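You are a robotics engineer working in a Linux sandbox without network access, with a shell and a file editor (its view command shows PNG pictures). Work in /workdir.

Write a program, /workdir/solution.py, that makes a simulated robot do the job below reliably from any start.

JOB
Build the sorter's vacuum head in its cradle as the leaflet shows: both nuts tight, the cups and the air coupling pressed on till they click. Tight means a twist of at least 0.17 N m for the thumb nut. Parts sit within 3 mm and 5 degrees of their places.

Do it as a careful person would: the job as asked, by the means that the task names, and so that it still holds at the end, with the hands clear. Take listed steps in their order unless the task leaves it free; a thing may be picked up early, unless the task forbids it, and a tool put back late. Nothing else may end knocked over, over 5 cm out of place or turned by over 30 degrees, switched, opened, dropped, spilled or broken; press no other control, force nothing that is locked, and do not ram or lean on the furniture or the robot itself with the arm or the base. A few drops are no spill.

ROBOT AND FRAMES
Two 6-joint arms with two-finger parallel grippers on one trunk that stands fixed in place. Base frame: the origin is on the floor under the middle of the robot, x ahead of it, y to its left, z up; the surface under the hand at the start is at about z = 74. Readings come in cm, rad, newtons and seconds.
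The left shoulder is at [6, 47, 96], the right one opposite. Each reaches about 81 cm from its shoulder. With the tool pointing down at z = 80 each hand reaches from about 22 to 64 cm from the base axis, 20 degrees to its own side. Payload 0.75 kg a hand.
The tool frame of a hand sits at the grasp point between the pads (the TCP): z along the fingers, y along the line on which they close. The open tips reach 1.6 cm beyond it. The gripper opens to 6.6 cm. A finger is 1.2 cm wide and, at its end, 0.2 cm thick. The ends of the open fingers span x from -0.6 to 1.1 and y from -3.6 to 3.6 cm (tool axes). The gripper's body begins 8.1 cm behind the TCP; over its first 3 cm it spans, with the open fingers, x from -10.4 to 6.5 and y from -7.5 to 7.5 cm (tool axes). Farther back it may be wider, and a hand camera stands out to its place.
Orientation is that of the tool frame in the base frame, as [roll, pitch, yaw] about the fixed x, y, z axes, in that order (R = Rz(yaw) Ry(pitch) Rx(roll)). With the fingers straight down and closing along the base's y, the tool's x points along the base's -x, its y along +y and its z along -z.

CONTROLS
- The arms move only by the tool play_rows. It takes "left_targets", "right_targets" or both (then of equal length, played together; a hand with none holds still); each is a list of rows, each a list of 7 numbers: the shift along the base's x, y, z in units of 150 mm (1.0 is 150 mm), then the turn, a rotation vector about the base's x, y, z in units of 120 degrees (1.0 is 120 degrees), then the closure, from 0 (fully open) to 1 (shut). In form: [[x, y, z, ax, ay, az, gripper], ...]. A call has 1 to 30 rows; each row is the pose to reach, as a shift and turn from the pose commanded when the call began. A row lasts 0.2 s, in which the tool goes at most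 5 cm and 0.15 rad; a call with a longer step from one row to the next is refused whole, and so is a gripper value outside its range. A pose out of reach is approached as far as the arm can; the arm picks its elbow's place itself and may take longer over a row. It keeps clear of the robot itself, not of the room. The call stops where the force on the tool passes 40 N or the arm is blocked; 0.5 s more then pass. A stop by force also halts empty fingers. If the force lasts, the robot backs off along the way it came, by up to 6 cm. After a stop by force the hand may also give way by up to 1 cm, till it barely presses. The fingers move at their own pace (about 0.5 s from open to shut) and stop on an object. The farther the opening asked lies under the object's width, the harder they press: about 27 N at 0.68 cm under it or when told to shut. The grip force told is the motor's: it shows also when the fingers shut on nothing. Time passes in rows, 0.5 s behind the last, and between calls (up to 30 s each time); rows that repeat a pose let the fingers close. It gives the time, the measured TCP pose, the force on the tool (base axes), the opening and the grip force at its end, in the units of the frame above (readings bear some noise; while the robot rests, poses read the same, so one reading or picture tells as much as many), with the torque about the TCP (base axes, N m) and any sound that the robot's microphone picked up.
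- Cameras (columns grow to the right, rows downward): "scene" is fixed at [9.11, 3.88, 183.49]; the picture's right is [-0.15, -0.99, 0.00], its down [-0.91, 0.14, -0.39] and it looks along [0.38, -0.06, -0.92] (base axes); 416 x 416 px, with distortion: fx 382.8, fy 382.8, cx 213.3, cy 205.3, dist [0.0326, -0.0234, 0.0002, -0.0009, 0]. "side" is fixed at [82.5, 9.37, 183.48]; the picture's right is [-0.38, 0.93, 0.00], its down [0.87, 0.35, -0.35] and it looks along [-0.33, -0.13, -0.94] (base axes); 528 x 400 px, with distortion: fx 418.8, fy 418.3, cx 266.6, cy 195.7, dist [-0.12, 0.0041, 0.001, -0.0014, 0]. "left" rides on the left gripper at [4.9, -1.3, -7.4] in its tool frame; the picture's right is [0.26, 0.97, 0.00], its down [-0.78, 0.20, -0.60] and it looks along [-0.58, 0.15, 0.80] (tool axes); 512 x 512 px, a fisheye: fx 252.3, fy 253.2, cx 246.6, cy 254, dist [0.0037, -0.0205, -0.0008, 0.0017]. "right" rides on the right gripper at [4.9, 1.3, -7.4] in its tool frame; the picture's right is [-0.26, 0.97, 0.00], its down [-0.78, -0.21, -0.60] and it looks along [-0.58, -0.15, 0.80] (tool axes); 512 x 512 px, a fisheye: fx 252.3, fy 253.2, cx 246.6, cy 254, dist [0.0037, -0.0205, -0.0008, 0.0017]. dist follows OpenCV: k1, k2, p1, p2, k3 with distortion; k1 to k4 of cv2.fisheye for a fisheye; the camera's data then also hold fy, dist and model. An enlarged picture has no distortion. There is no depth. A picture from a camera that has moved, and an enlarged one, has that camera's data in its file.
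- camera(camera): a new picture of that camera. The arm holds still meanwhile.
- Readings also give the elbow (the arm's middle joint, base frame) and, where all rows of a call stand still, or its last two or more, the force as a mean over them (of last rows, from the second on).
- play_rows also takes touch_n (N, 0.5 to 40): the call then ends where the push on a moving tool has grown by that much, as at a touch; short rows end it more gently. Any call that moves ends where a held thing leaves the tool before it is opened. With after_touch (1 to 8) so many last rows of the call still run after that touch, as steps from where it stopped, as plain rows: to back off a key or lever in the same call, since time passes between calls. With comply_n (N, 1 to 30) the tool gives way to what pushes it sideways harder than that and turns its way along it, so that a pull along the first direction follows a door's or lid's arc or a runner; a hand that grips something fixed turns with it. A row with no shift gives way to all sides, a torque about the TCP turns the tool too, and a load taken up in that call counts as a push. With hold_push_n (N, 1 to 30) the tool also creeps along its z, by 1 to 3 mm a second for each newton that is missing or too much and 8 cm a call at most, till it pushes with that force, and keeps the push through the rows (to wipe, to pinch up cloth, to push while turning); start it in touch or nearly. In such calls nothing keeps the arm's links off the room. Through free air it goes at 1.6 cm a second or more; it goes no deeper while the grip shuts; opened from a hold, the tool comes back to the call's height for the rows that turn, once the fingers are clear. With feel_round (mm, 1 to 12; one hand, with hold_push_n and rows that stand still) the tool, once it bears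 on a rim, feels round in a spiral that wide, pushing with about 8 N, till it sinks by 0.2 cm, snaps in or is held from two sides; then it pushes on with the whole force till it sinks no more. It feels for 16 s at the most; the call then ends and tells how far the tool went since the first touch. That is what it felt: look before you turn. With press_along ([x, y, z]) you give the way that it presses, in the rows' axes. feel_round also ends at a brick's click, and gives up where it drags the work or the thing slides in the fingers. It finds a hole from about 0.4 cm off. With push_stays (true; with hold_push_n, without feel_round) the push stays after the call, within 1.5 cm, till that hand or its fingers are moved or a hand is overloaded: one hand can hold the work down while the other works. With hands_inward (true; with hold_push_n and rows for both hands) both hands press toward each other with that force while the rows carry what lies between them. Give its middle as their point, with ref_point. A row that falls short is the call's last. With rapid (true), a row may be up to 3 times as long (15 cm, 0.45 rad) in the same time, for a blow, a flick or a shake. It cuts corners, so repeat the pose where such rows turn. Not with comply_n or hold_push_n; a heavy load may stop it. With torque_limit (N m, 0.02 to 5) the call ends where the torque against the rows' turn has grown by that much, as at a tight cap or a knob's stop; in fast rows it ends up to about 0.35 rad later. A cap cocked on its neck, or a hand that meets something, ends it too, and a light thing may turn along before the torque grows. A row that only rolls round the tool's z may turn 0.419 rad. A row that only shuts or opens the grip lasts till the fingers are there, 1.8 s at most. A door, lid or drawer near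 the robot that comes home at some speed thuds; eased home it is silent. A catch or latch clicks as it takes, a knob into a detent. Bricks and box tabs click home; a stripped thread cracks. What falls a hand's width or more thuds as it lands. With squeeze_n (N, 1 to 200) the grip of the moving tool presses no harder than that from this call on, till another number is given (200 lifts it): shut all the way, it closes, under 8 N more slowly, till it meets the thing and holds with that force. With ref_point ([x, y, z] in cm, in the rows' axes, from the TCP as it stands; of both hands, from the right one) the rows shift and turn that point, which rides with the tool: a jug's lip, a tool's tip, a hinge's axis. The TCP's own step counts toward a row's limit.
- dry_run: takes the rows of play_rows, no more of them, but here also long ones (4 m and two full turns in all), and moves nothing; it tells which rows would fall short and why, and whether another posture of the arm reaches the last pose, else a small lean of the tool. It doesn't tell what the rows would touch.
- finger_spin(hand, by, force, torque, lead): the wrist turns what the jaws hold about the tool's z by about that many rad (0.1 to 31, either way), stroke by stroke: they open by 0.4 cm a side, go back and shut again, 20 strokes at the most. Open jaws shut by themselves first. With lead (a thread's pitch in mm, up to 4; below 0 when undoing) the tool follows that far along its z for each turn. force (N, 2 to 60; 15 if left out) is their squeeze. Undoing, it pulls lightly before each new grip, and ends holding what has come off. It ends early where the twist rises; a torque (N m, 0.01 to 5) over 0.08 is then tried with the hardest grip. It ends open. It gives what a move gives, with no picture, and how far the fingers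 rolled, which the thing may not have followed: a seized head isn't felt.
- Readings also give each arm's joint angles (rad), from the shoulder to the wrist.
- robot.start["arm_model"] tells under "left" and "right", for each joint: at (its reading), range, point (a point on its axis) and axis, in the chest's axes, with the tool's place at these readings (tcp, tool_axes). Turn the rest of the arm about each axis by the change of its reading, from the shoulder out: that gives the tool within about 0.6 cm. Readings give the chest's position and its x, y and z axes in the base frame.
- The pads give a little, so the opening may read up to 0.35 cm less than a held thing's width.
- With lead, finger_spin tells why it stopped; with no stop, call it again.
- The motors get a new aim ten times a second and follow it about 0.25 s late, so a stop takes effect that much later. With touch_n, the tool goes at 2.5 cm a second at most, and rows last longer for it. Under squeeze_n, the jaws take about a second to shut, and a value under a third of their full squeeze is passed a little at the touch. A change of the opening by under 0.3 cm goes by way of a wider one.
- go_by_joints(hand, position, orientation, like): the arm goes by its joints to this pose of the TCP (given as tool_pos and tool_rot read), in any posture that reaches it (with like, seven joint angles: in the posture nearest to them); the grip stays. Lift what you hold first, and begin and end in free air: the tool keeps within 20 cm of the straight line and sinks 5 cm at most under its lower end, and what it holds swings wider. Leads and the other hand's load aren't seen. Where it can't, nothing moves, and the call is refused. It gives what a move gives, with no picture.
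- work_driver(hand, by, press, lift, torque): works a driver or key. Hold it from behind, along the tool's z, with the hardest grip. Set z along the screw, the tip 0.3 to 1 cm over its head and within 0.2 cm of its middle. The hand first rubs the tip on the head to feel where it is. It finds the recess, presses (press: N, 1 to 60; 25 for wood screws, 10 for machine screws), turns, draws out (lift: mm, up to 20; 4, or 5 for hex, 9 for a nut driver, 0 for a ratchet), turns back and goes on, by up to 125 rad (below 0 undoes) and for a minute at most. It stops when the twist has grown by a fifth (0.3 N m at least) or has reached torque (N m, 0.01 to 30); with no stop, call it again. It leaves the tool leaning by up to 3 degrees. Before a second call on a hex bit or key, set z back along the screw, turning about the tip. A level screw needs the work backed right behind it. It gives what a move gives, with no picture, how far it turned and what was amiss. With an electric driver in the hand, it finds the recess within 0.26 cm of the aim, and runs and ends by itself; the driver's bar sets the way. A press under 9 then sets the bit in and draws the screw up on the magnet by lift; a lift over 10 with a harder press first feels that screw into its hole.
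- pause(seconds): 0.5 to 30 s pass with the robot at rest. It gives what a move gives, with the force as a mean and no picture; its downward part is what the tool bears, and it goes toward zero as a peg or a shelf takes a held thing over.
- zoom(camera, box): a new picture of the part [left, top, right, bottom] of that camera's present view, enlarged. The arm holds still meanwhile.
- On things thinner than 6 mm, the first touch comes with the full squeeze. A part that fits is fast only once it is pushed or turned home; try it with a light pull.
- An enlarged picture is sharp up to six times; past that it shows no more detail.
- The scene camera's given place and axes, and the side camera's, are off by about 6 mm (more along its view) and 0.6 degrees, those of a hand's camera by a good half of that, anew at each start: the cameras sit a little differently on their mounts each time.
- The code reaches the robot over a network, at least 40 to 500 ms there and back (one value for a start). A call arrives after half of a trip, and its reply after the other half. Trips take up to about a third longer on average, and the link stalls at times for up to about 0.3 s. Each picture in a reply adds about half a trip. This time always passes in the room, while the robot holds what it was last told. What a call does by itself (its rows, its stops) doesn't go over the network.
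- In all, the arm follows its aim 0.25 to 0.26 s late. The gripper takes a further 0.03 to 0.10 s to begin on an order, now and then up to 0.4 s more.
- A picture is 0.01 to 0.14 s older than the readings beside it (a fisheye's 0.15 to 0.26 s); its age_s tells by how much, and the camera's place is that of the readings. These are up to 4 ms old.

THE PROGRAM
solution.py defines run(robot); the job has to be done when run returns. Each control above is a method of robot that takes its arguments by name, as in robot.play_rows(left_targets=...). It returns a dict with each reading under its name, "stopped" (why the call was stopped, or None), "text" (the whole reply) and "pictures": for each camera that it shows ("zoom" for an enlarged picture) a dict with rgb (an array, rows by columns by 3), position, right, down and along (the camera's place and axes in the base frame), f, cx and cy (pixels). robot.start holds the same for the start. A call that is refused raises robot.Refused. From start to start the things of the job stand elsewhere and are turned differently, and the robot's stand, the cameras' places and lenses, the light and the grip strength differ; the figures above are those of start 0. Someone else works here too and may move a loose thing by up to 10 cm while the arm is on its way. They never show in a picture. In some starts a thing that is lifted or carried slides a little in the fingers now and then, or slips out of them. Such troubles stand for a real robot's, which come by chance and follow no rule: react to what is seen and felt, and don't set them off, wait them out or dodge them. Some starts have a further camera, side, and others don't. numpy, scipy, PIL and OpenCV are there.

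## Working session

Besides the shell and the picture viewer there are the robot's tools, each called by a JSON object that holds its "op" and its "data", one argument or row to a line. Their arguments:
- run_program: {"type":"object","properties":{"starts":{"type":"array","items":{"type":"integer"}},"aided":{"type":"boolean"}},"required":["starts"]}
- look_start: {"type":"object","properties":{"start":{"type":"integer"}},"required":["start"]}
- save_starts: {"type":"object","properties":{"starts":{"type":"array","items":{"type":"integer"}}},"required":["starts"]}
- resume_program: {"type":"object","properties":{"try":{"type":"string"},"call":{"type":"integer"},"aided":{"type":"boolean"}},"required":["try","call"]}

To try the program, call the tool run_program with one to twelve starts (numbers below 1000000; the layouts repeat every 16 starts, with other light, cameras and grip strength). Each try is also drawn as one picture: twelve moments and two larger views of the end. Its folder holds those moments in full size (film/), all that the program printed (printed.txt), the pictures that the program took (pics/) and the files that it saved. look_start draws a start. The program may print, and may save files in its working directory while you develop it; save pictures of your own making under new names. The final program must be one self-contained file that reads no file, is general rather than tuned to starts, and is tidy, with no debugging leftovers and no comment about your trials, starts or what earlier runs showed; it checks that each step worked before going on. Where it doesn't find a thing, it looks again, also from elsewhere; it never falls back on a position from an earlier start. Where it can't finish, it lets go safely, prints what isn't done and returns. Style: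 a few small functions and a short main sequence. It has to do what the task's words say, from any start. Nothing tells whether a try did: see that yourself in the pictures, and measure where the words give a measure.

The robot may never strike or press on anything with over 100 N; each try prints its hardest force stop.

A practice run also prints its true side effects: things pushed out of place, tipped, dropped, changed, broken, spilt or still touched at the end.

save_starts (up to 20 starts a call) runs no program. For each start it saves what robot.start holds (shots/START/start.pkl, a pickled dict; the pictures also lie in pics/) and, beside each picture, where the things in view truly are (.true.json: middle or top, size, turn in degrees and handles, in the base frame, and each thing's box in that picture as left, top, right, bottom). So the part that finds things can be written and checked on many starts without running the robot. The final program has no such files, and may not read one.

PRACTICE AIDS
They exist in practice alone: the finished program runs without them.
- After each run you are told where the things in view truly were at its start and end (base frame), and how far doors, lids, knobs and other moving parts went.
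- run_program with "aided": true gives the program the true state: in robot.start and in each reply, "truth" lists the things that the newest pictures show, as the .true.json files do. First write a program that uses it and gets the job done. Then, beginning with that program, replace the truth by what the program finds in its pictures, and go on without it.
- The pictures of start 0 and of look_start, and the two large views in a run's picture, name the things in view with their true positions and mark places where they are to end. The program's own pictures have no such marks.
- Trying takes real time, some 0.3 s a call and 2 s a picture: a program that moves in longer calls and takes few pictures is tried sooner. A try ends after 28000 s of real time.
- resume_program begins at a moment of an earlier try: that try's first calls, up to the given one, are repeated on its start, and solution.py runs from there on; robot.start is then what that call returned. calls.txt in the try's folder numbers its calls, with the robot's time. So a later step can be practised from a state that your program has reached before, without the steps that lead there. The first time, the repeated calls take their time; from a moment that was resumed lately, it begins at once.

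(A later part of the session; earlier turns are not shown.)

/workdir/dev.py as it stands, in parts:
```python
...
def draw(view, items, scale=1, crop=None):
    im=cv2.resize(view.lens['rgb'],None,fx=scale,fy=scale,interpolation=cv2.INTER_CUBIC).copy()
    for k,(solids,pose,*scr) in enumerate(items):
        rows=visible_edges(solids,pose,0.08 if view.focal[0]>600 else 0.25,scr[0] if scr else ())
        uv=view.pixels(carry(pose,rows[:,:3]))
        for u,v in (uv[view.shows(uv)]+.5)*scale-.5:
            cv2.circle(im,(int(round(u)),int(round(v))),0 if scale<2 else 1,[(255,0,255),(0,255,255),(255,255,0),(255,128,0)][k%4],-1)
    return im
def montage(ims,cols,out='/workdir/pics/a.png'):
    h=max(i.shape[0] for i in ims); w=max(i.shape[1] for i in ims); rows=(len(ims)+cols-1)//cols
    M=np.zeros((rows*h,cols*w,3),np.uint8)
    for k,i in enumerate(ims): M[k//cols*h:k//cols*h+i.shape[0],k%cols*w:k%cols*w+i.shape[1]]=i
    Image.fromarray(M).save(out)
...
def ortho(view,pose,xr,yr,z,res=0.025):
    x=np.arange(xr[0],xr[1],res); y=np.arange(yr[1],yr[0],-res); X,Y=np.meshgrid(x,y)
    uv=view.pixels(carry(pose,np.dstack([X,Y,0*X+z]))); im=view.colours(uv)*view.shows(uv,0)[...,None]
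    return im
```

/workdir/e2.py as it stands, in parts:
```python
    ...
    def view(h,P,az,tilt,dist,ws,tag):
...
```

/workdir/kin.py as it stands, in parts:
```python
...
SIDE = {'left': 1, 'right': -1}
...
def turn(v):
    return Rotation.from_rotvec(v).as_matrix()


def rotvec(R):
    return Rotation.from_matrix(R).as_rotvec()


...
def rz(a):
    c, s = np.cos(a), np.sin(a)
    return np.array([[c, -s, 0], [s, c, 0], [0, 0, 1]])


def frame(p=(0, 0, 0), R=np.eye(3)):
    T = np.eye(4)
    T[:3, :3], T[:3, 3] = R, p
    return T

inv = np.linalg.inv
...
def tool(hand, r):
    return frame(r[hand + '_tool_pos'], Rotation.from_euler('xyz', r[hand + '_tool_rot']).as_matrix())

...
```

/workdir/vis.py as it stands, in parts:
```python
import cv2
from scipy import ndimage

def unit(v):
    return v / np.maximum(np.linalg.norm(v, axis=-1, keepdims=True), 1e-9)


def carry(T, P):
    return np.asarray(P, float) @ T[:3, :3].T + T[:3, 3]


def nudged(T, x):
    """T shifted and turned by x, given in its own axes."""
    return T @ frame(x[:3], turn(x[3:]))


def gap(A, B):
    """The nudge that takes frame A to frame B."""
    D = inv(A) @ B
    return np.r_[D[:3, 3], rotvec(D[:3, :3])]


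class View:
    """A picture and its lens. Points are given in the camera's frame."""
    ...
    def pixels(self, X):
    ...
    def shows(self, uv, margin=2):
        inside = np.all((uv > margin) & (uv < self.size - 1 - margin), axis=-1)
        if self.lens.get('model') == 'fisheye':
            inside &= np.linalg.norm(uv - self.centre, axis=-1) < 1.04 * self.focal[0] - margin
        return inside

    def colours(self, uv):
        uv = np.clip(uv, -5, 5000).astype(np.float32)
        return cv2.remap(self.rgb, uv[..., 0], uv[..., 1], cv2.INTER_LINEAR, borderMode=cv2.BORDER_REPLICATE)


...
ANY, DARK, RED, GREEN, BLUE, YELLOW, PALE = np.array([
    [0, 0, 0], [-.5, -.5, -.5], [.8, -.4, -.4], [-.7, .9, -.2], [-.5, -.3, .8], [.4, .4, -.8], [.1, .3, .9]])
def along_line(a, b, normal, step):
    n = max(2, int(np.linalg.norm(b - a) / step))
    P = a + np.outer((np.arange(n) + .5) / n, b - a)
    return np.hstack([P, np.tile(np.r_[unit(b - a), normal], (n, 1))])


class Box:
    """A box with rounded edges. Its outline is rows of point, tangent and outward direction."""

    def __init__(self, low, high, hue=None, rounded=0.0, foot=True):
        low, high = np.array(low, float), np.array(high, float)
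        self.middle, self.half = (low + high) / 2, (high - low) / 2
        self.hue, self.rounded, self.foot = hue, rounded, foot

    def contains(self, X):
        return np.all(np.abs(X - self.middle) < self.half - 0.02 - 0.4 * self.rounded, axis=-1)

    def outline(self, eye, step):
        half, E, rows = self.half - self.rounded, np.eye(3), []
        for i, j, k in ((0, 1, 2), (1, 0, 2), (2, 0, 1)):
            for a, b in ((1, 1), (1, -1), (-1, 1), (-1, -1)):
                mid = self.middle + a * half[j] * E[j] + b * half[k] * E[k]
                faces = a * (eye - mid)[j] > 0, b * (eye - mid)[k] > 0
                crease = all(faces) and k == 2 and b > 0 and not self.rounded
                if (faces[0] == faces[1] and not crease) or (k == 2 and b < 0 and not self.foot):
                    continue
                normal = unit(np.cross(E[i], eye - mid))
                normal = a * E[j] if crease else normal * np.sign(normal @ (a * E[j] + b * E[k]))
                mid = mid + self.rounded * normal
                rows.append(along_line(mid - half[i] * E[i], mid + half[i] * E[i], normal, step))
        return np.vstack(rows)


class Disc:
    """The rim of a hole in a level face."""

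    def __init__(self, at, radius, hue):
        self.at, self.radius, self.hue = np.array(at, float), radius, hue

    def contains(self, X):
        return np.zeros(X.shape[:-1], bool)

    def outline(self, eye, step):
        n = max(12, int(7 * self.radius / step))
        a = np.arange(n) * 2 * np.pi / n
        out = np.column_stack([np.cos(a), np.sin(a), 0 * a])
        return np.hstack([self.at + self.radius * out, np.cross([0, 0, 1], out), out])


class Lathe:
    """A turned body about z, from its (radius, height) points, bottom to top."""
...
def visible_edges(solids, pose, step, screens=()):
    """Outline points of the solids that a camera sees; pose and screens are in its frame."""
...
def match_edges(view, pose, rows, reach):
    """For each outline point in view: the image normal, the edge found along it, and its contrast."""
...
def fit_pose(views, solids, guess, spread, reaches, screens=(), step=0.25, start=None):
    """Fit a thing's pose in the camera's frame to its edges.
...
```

```bash
cd /workdir; python3 - <<'EOF'
s=open('vis.py').read()
a=s.index('class Box:'); b=s.index('class Disc:')
s=s[:a]+'''class Hull:
    """A convex body. Its outline is rows of point, tangent and outward direction."""

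    def __init__(self, corners, hue=None, rounded=0.0, above=-np.inf, creases=False):
        hull = ConvexHull(np.array(corners, float))
        self.faces, self.hue, self.rounded, self.creases, self.edges = hull.equations, hue, rounded, creases, []
        for i, neighbours in enumerate(hull.neighbors):
            for k, j in enumerate(neighbours):
                a, b = hull.points[np.delete(hull.simplices[i], k)]
                normals = self.faces[[i, j], :3]
                if i < j and normals[0] @ normals[1] < 0.999 and max(a[2], b[2]) > above:
                    self.edges.append((a, b, normals))

    def contains(self, X):
        return np.all(X @ self.faces[:, :3].T + self.faces[:, 3] < 0.6 * self.rounded - 0.02, axis=-1)

    def outline(self, eye, step):
        rows = [np.zeros((0, 9))]
        for a, b, normals in self.edges:
            facing = normals @ (eye - a) > 0
            if facing[0] != facing[1] or (self.creases and facing.all()):
                out = unit(np.cross(b - a, eye - a))
                out *= np.sign(out @ (normals[normals[:, 2].argmin()] if facing.all() else normals.sum(axis=0)))
                rows.append(along_line(a + self.rounded * out, b + self.rounded * out, out, step))
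        return np.vstack(rows)


def box(low, high, hue=None, rounded=0.0, **style):
    ends = zip(np.add(low, rounded), np.subtract(high, rounded))
    return Hull(list(itertools.product(*ends)), hue, rounded, **style)


'''+s[b:]
s=s.replace('from scipy import ndimage','import itertools\nfrom scipy import ndimage\nfrom scipy.spatial import ConvexHull')
open('vis.py','w').write(s)
EOF
cat >> dev.py <<'EOF'
def refine(model, par, free, sets, reaches, step=.1, spread=(1,1,1,.1,.1,.1), verbose=True):
    """sets: list of dict(views,pose,kw,screens). model(par,**kw)->solids. Joint GN on geometry + poses."""
    from scipy.spatial import cKDTree
    for reach in reaches:
        H=np.eye(len(free))*4.; g=np.zeros(len(free)); res=[]; keep=[]
        for S in sets:
            kw=S.get('kw',{}); solids=model(par,**kw); pose=S['pose']; scr=S.get('screens',())
            pose,sh,_=fit_pose(S['views'],solids,S.get('guess',pose),S.get('spread',spread),[reach],scr,step,start=pose); S['pose']=pose; S['share']=sh
            rows=visible_edges(solids,pose,step,scr); eye=inv(pose)[:3,3]
            ms=[match_edges(v,pose,rows,max(1.5,np.radians(reach)*v.focal[0])) for v in S['views']]
            R=np.vstack([m[0] for m in ms])
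            if len(R)<5: continue
            def mis(T,dP=None):
                out=[];i=0
                for v,(r,n,uv,_) in zip(S['views'],ms):
                    P=r[:,:3]+(0 if dP is None else dP[i:i+len(r)]); i+=len(r)
                    out.append(np.sum(n*(v.pixels(carry(T,P))-uv),axis=1))
                return np.concatenate(out)
            e=mis(pose); Jp=np.column_stack([(mis(nudged(pose,d))-e)*1e4 for d in np.eye(6)*1e-4]); Jg=[]
            base=[s.outline(eye,step) if s.hue is not None else None for s in solids]
            for k in free:
                p2=dict(par); p2[k]+=1e-3; s2=model(p2,**kw); dP=np.zeros((len(R),3))
                for i,s in enumerate(s2):
                    sel=R[:,12]==i
                    if s.hue is None or not sel.any(): continue
                    o=s.outline(eye,step); _,j=cKDTree(np.c_[o[:,:3],o[:,6:9]]).query(np.c_[R[sel,:3],R[sel,6:9]])
                    d=o[j,:3]-R[sel,:3]; d-=o[j,3:6]*np.sum(d*o[j,3:6],1)[:,None]; d[np.linalg.norm(d,axis=1)>.005]=0; dP[sel]=d
                Jg.append((mis(pose,dP)-e)*1e3)
            Jg=np.array(Jg).T
            w=np.concatenate([np.full(len(m[0]),max(1.5,np.radians(reach)*v.focal[0])) for m,v in zip(ms,S['views'])]); sc=np.maximum(.4*w,.8)
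            wt=np.clip((np.concatenate([m[3] for m in ms])-3)/12,0,1)/(1+(e/sc)**2)**2/sc**2
            A=Jp.T@(Jp*wt[:,None])+np.diag(1/np.square(S.get('spread',spread))); B=Jp.T@(Jg*wt[:,None])
            H+=Jg.T@(Jg*wt[:,None])-B.T@np.linalg.solve(A,B); g+=Jg.T@(wt*e)-B.T@np.linalg.solve(A,Jp.T@(wt*e)+np.diag(1/np.square(S.get('spread',spread)))@gap(S.get('guess',pose),pose)); res.append(np.median(np.abs(e)))
            keep.append((S,A,B))
        x=-np.linalg.solve(H,g)
        for k,d in zip(free,x): par[k]+=d
        for S,A,B in keep: S['pose']=nudged(S['pose'],-np.linalg.solve(A,B@x))
    if verbose: print('res %.2f'%np.mean(res),'share %.2f'%np.mean([S['share'] for S in sets]),' '.join('%s=%.3f(%.0f)'%(k,par[k],1000*s) for k,s in zip(free,np.sqrt(np.diag(inv(H))))))
    return par
MOUNT={'left':frame([4.88,-1.29,-7.33],turn([-0.5438,-0.4188,1.2644])),'right':frame([4.84,1.24,-7.40],turn([-0.448,-0.5823,1.7592]))}
EOF
cat > g2.py <<'EOF'
exec(open('dev.py').read())
def fingers(p,w):
    out=[]
    for s in (-1,1):
        f=lambda x,y,z:[x,s*(w/2+y),z]
        y0=p['y0']
        out.append(Hull([f(p['xa'],y0,p['za']),f(p['xb'],y0,p['zb']),f(p['xa'],y0+p['t'],p['za']),f(p['xb'],y0+p['t'],p['zb']),
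            f(p['xd'],p['yc'],-2),f(p['xc'],p['yc'],-2),f(p['xe'],p['ye'],-2),f(p['xc'],p['ye'],-2)],DARK,above=-1))
    return out
par=dict(xa=.35,xb=-.58,za=1.47,zb=1.35,t=.1,y0=0,yc=0,xd=1.1,xe=1.1,xc=-1.8,ye=1.5)
sets=[]
for r in ('006_start0','006_start5'):
    L=pickle.load(open(f'runs/{r}/log.pkl','rb'))
    for h,k in (('left',0),('right',8)):
        P=inv(MOUNT[h]); V=[View(l['pic']) for l in L[k:k+8]]; W=[l['read'][h+'_width'] for l in L[k:k+8]]
        P,s,_=fit_pose(V[1:2],fingers(par,W[0]),P,[.5,.5,.5,.005,.005,.005],[5,4,3,2,1,.5]); print(r,h,gap(inv(MOUNT[h]),P),s)
        for i in range(4): sets.append(dict(views=V[2*i+1:2*i+2],pose=P,kw=dict(w=W[2*i]),spread=[.3,.3,.3,.004,.004,.004],guess=P))
for _ in range(3):
    refine(fingers,par,['xa','za','t','y0','yc','xd','xe','xc','ye'],sets,[1,.7,.5,.3,.2])
    for i in range(0,16,4):
        m=np.mean([gap(sets[i]['guess'],S['pose']) for S in sets[i:i+4]],0); G=nudged(sets[i]['guess'],m)
        for S in sets[i:i+4]: S['guess']=G; S['spread']=[.02,.02,.02,.002,.002,.002]
for S,h in zip(sets,['left']*4+['right']*4+['left']*4+['right']*4): print(h,gap(inv(MOUNT[h]),S['pose']),round(S['share'],2))
montage([draw(S['views'][0],[(fingers(par,**S['kw']),S['pose'])]) for S in sets[0:8:1]],4)
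EOF
python3 g2.py
```

```text
006_start0 left [ 0.589  0.224  0.303 -0.001  0.001  0.001] 0.5645161290322581
006_start0 right [ 0.056 -0.506 -0.072 -0.001 -0.001  0.002] 0.5645161290322581
006_start5 left [ 0.557  0.004  0.523 -0.     0.003  0.001] 0.5806451612903226
006_start5 right [ 0.62  -0.013  0.06   0.001  0.002 -0.004] 0.5932203389830508
res 0.10 share 0.99 xa=0.409(6) za=1.375(15) t=0.170(6) y0=-0.002(3) yc=0.333(4) xd=0.863(56) xe=1.082(10) xc=-1.783(14) ye=1.665(16)
res 0.08 share 0.99 xa=0.410(5) za=1.374(11) t=0.169(6) y0=-0.002(1) yc=0.340(3) xd=0.901(39) xe=1.079(6) xc=-1.795(10) ye=1.673(11)
res 0.08 share 0.99 xa=0.410(5) za=1.373(11) t=0.169(6) y0=-0.001(1) yc=0.341(3) xd=0.905(39) xe=1.079(6) xc=-1.798(10) ye=1.674(11)
left [ 0.49   0.292  0.492 -0.001 -0.001  0.003] 0.97
left [ 0.486  0.291  0.498 -0.001 -0.001  0.004] 0.99
left [ 0.493  0.287  0.48  -0.001 -0.001  0.004] 0.99
left [ 0.487  0.285  0.483 -0.001 -0.001  0.003] 1.0
right [-0.038 -0.512  0.058 -0.004 -0.001  0.004] 1.0
right [-0.043 -0.512  0.065 -0.004 -0.001  0.003] 1.0
right [-0.037 -0.506  0.05  -0.003 -0.001  0.004] 1.0
right [-0.046 -0.508  0.059 -0.003 -0.001  0.003] 1.0
left [0.471 0.048 0.676 0.004 0.004 0.003] 0.97
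left [0.461 0.05  0.693 0.004 0.004 0.003] 0.99
left [0.476 0.045 0.661 0.003 0.003 0.003] 0.99
left [0.459 0.041 0.677 0.003 0.004 0.002] 1.0
right [ 0.56  -0.035  0.124 -0.003  0.004 -0.006] 1.0
right [ 0.551 -0.037  0.145 -0.003  0.004 -0.006] 1.0
right [ 0.566 -0.03   0.111 -0.002  0.004 -0.006] 0.99
right [ 0.55  -0.023  0.126 -0.002  0.004 -0.004] 1.0
```

View /workdir/pics/a.png

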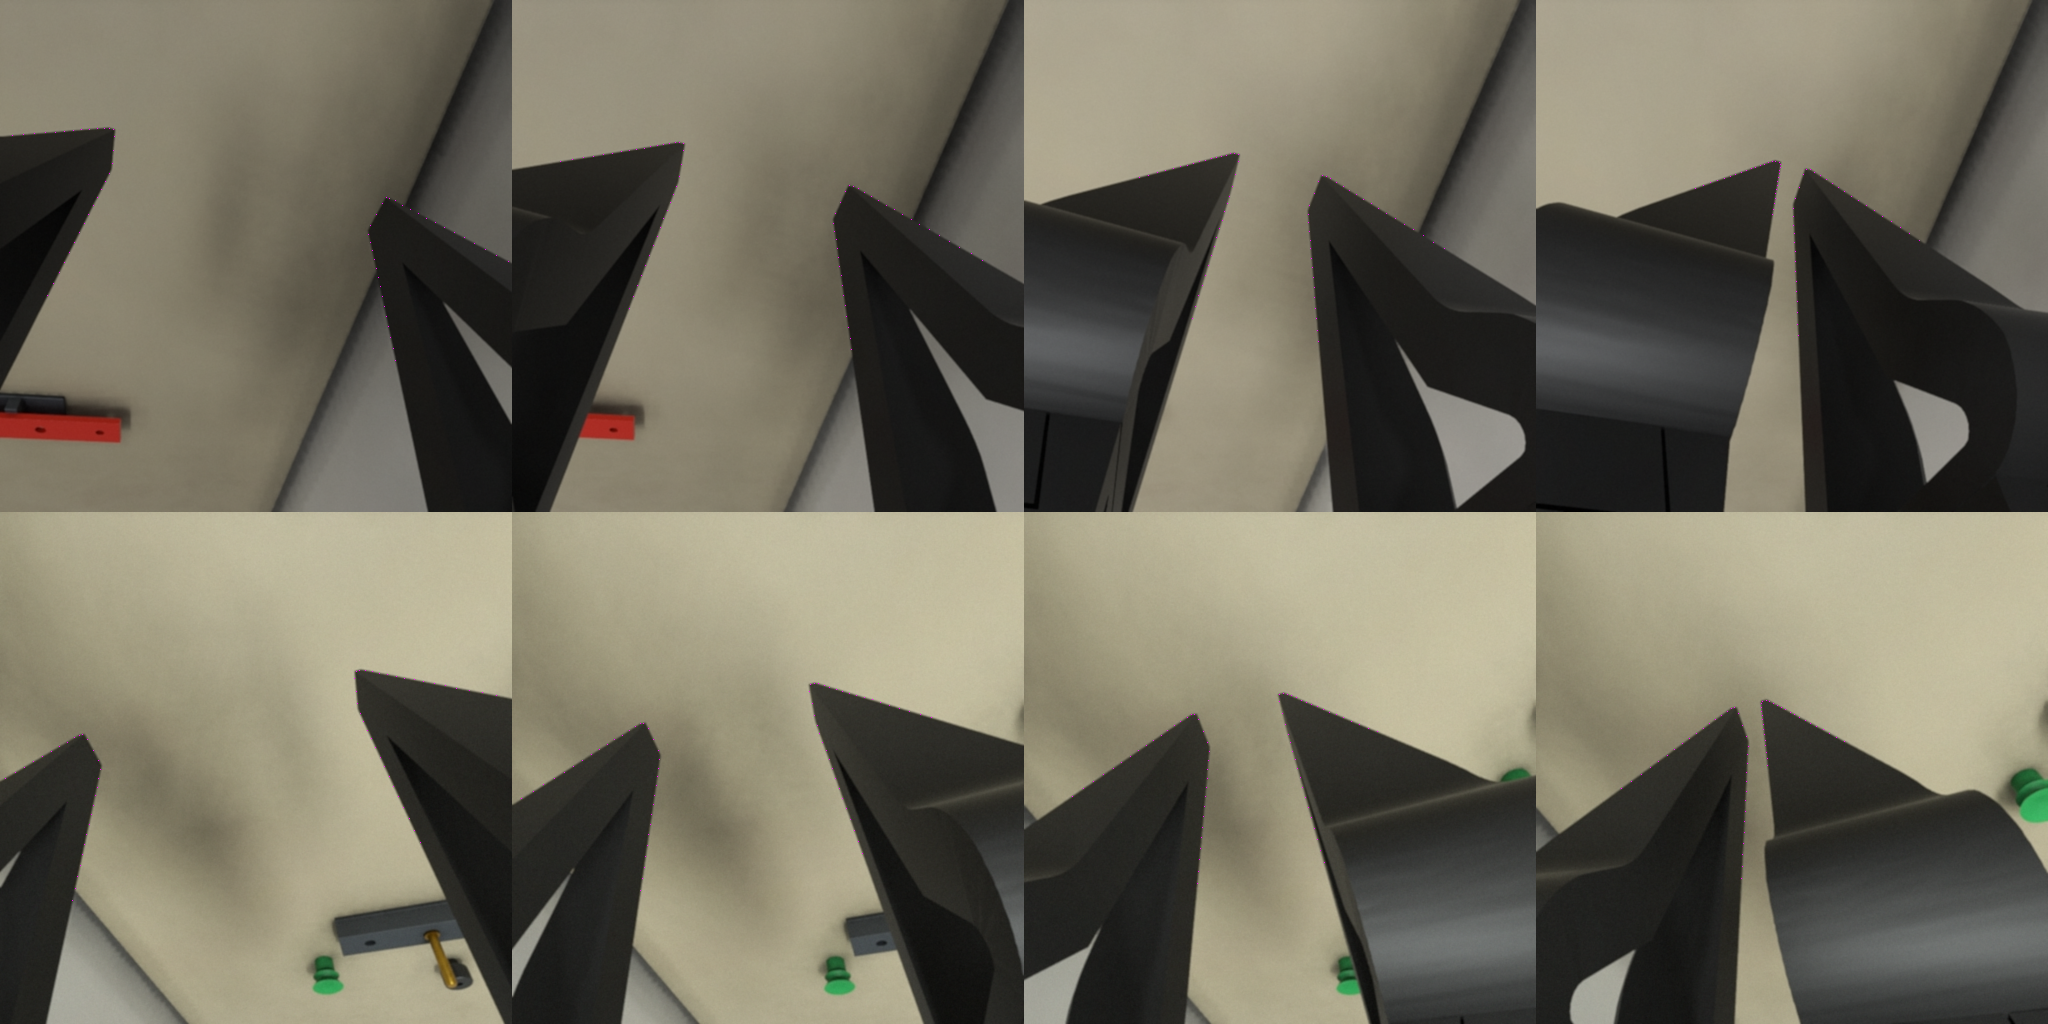

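```bash
cd /workdir; cat > g3.py <<'EOF'
exec(open('dev.py').read())
def fingers(w,dx=0,dz=0):
    tip=[(x,y,1.36) for x in (-.58,.41) for y in (0,.17)]
    root=[(.9,.34,-2),(-1.8,.34,-2),(1.08,1.67,-2),(-1.8,1.67,-2)]
    return [Hull((np.array(tip+root)+[dx,w/2,dz])*[1,s,1],DARK,above=-1) for s in (1,-1)]
out={h:[] for h in SIDE}
for i in range(16):
    s=pickle.load(open(f'shots/{i}/start.pkl','rb'))
    for h in SIDE:
        v=View(s['pictures'][h]); M=inv(tool(h,s))@v.pose
        G=inv(M)@frame([.35,0,.3])
        P,sh,_=fit_pose([v],fingers(6.6),G,[.4,.4,.4,.005,.005,.005],[5,4,3,2,1,.5,.3],step=.1)
        if sh>.7: out[h].append(np.r_[gap(inv(M),P),M[:3,3],rotvec(M[:3,:3])])
        else: print(i,h,sh)
for h in SIDE: print(h,len(out[h]),np.mean(out[h],0).round(4).tolist(),np.std(out[h],0))
EOF
python3 g3.py
cat > g4.py <<'EOF'
exec(open('dev.py').read())
L=pickle.load(open('runs/005_start0/log.pkl','rb')); V=[View(l['pic']) for l in L]; C=V[3].pose
Tk=frame([63,33,75.6],rz(np.radians(-90)))
kp=[box((-13.5,-1.5,0),(13.5,1.5,.5),RED)]
Pk,s,_=fit_pose(V[6:9],kp,inv(C)@Tk,[1,1,1,.01,.01,.03],[.6,.4,.2,.1,.05]); print(C@Pk,s)
def om(vs,P,xr,yr,z):
    o=[ortho(v,P,xr,yr,z,.02) for v in vs]; im=np.max(o,axis=0)
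    im=(255*(im/255)**.6).astype(np.uint8).copy()
    for x in range(int(xr[0]),int(xr[1])+1):
        for y in range(int(yr[0]),int(yr[1])+1):
            cv2.circle(im,(int((x-xr[0])/.02),int((yr[1]-y)/.02)),2 if x%5 or y%5 else 4,(255,0,255),-1)
    return im
import json
def ld(n):
    c=json.load(open(f'runs/001_start0/pics/{n:03d}_zoom.json')); c['rgb']=np.array(Image.open(f'runs/001_start0/pics/{n:03d}_zoom.png').convert('RGB')); return View(c)
r=ld(11)
montage([om(V[6:9],Pk,(-15,15),(-4,4),.5),om([r],inv(C)@frame([63.3,-32,74],rz(-np.pi/2)),(-15,15),(-4,4),2.2)],1)
EOF
python3 g4.py
```

```text
left 16 [0.481, 0.0347, 0.2919, 0.0032, 0.0008, 0.0017, 4.8538, -1.2833, -7.3164, -0.5438, -0.4187, 1.2643] [0.313 0.22  0.441 0.002 0.003 0.003 0.015 0.015 0.017 0.001 0.001 0.001]
right 16 [0.3707, -0.0929, 0.193, -0.002, 0.0003, -0.0006, 4.8467, 1.2833, -7.3969, -0.4482, -0.5823, 1.7594] [0.306 0.234 0.341 0.003 0.002 0.003 0.063 0.057 0.038 0.001 0.002 0.001]
[[-0.012  1.    -0.004 63.447]
 [-1.    -0.012 -0.029 33.259]
 [-0.029  0.004  1.    75.428]
 [ 0.     0.     0.     1.   ]] 1.0
```

View /workdir/pics/a.png

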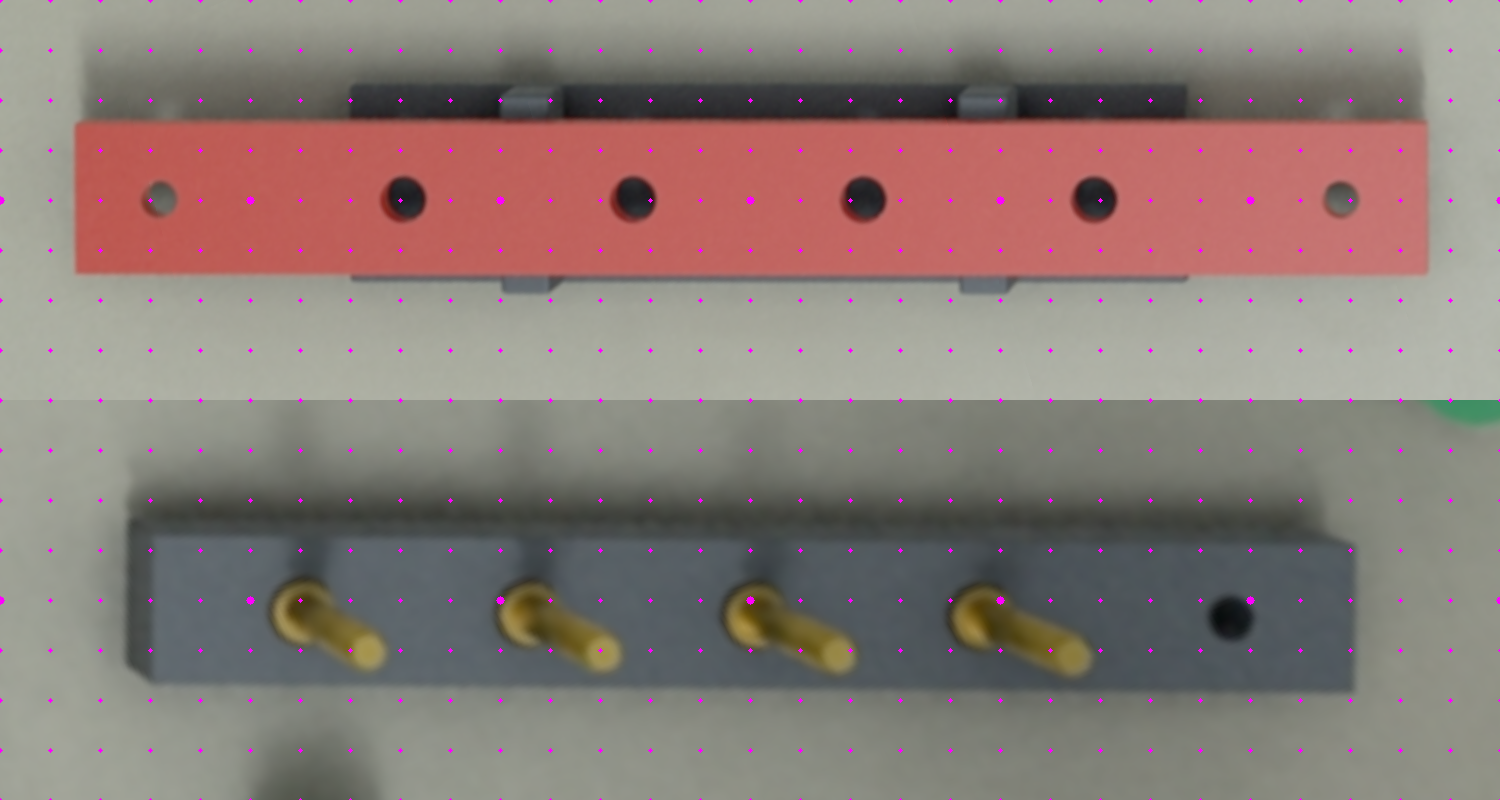

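```bash
cd /workdir; cat >> dev.py <<'EOF'
def fingers(w,hue=DARK):
    tip=[(x,y,1.61) for x in (-.15,.84) for y in (0,.17)]
    root=[(1.33,.34,-1.75),(-1.37,.34,-1.75),(1.51,1.67,-1.75),(-1.37,1.67,-1.75)]
    return [Hull((np.array(tip+root)+[0,w/2,0])*[1,s,1],hue,above=-1) for s in (1,-1)]
def hand_screen(w):
    tip=[(x,y,1.75) for x in (-.25,.94) for y in (-.08,.25)]
    root=[(1.9,.4,-4.2),(-2.9,.5,-5.5),(2.1,2.7,-4.2),(-2.9,3.2,-5.5)]
    bump=[(x,y,z) for y in (.3,3.2) for x,z in ((1.7,-3.2),(2.9,-4.0),(3.2,-5.2),(2.6,-9),(-2.9,-9),(-2.9,-5))]
    return [Hull((np.array(c)+[0,w/2,0])*[1,s,1]) for s in (1,-1) for c in (tip+root,bump)]
def mount_of(r,h):
    st=int(r.split('start')[-1]); s=pickle.load(open(f'/workdir/shots/{st}/start.pkl','rb'))
    P,sh,_=fit_pose([View(s['pictures'][h])],fingers(6.6),inv(MOUNT[h]),[.4,.4,.4,.005,.005,.005],[5,4,3,2,1,.5,.3],step=.1)
    return inv(P)
def score(view,rows,pose,d=2.5):
    uv,a,o=(view.pixels(carry(pose,rows[:,:3]+.01*k)) for k in (0,rows[:,3:6],rows[:,6:9]))
    n=unit((a-uv)[:,::-1]*[1,-1]); n*=np.sign(np.sum(n*(o-uv),1))[:,None]
    c=view.colours(np.stack([uv-d*n,uv+d*n],1)); drop=c[:,0]-c[:,1]
    s=np.where(np.any(rows[:,9:12],1),np.sum(drop*rows[:,9:12],1),np.linalg.norm(drop,axis=1))
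    return np.sum(np.clip(s,-30,60)*view.shows(uv))
EOF
cat > g5.py <<'EOF'
exec(open('dev.py').read())
def world(p):
    cx=p['cx']
    return [box((cx-p['c0'],-p['cl'],74),(cx+p['c1'],p['cl'],74+p['ch']),DARK,.15),
      box((cx+p['l0'],-p['lw'],74+p['ch']),(cx+p['l1'],p['lw'],74.01+p['ch']),YELLOW),
      box((61.5,19.5,75.6),(64.5,46.5,76.1),RED),
      box((63-p['rw'],p['r0'],74),(63+p['rw'],p['r1'],74+p['rh']),DARK)]+[Lathe([(p['sr'],2.5),(p['sr'],6.05),(p['sr']-.1,6.2)],YELLOW,(63,-23-4.5*i,74)) for i in range(4)]
par=dict(cx=57,c0=3.85,c1=6.6,cl=16,ch=1,l0=3.1,l1=5.15,lw=1.8,rw=1.5,r0=-44,r1=-20,rh=2.0,sr=.38)
if __name__=='__main__':
  sets=[]
  W=world(par)
  for r in sorted(glob.glob('runs/007*')):
    L=pickle.load(open(r+'/log.pkl','rb')); M={h:mount_of(r,h) for h in SIDE}
    for i,l in enumerate(L):
        if l['box'] is not None: continue
        h=l['cam']; v=View(l['pic']); Tr=v.pose@inv(MOUNT[h]); scr=[(hand_screen(6.6),inv(M[h]))]
        rows=visible_edges(W,inv(Tr@M[h]),.8)
        best=sorted(((score(v,rows,inv(nudged(Tr,np.r_[0,0,0,a,b,c])@M[h]),4),a,b,c) for a in np.arange(-.09,.1,.03) for b in np.arange(-.12,.121,.03) for c in np.arange(-.09,.1,.03)),reverse=True)
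        res=[]
        for _,a,b,c in best[:3]:
            G=inv(nudged(Tr,np.r_[0,0,0,a,b,c])@M[h]); O=frame(Tr[:3,3])
            P,sh,_=fit_pose([v],W,G,[9,9,9,.1,.1,.1],[3,2,1.5,1,.6,.4],scr,.5); res.append((sh,P))
        sh,P=max(res,key=lambda t:t[0])
        vs=[v]+([View(L[i+1]['pic'])] if i+1<len(L) and L[i+1]['box'] is not None else [])
        for k in vs: k.lens=dict(k.lens)
        sets.append(dict(views=vs,pose=P,screens=scr,spread=[9,9,9,.1,.1,.1],r=r,h=h,M=M[h],Tr=Tr,read=l['read'],share=sh))
    print(r,np.array([S['share'] for S in sets[-44:]]).round(2))
  good=[S for S in sets if S['share']>.45]
  refine(world,par,['c0','c1','cl','ch','l0','l1','lw','rw','r0','r1','rh','sr'],good,[1,.7,.5,.4,.3,.3],step=.3)
  montage([draw(S['views'][0],[(world(par),S['pose'],S['screens'])]) for S in sets[::23]],4)
  for S in sets: S.pop('views'); S.pop('screens')
  pickle.dump(sets,open('cal.pkl','wb'))
EOF
time python3 g5.py
```

```text
runs/007_start0 [0.82 0.49 0.96 0.82 0.89 0.86 0.73 0.67 0.72 0.89 0.94 0.47 0.52 0.58 0.77 0.71 0.89 0.43 0.36 0.96 0.88 1.   0.54 0.76 0.79 0.57 0.67 0.84 0.5  0.65 0.85 0.49 0.59
 0.79 0.59 0.93 0.33 0.58 0.67 0.6  0.84 0.8  0.83 0.91]
runs/007_start13 [0.42 0.92 0.99 0.93 0.78 0.42 0.74 0.99 0.72 0.56 0.54 0.8  0.6  0.78 0.86 0.32 0.95 0.78 0.83 0.88 0.92 0.61 0.77 0.82 0.57 0.63 0.48 0.88 0.84 0.65 0.58 0.87 0.79
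 0.74 0.57 0.69 0.82 0.94 0.53 0.92 0.92 1.   0.54 0.96]
runs/007_start5 [0.86 0.79 0.68 0.87 0.68 0.83 0.99 0.39 0.92 0.35 0.48 0.98 0.31 0.7  0.44 0.89 0.5  0.65 0.59 0.48 0.98 0.63 0.55 0.43 0.76 0.62 0.78 0.89 0.69 0.74 0.8  0.67 0.85
 0.66 0.72 0.81 0.93 0.88 0.89 0.77 0.79 0.86 0.51 0.58]
runs/007_start9 [0.94 0.54 0.59 0.73 0.37 0.33 0.97 0.78 0.97 0.58 0.41 0.82 0.84 0.57 0.72 0.81 0.37 0.84 0.99 1.   0.92 0.6  0.79 0.91 0.52 0.84 0.9  0.83 0.94 0.56 0.73 0.53 0.87
 0.52 0.67 0.84 0.6  0.86 0.98 0.64 0.69 0.6  0.58 0.57]
res 0.24 share 0.77 c0=3.956(2) c1=6.504(3) cl=16.001(2) ch=1.159(3) l0=3.035(3) l1=5.070(3) lw=1.828(3) rw=1.467(2) r0=-43.957(10) r1=-20.032(3) rh=1.983(4) sr=0.341(1)
real	3m51.259s
user	3m30.583s
sys	0m20.728s
```

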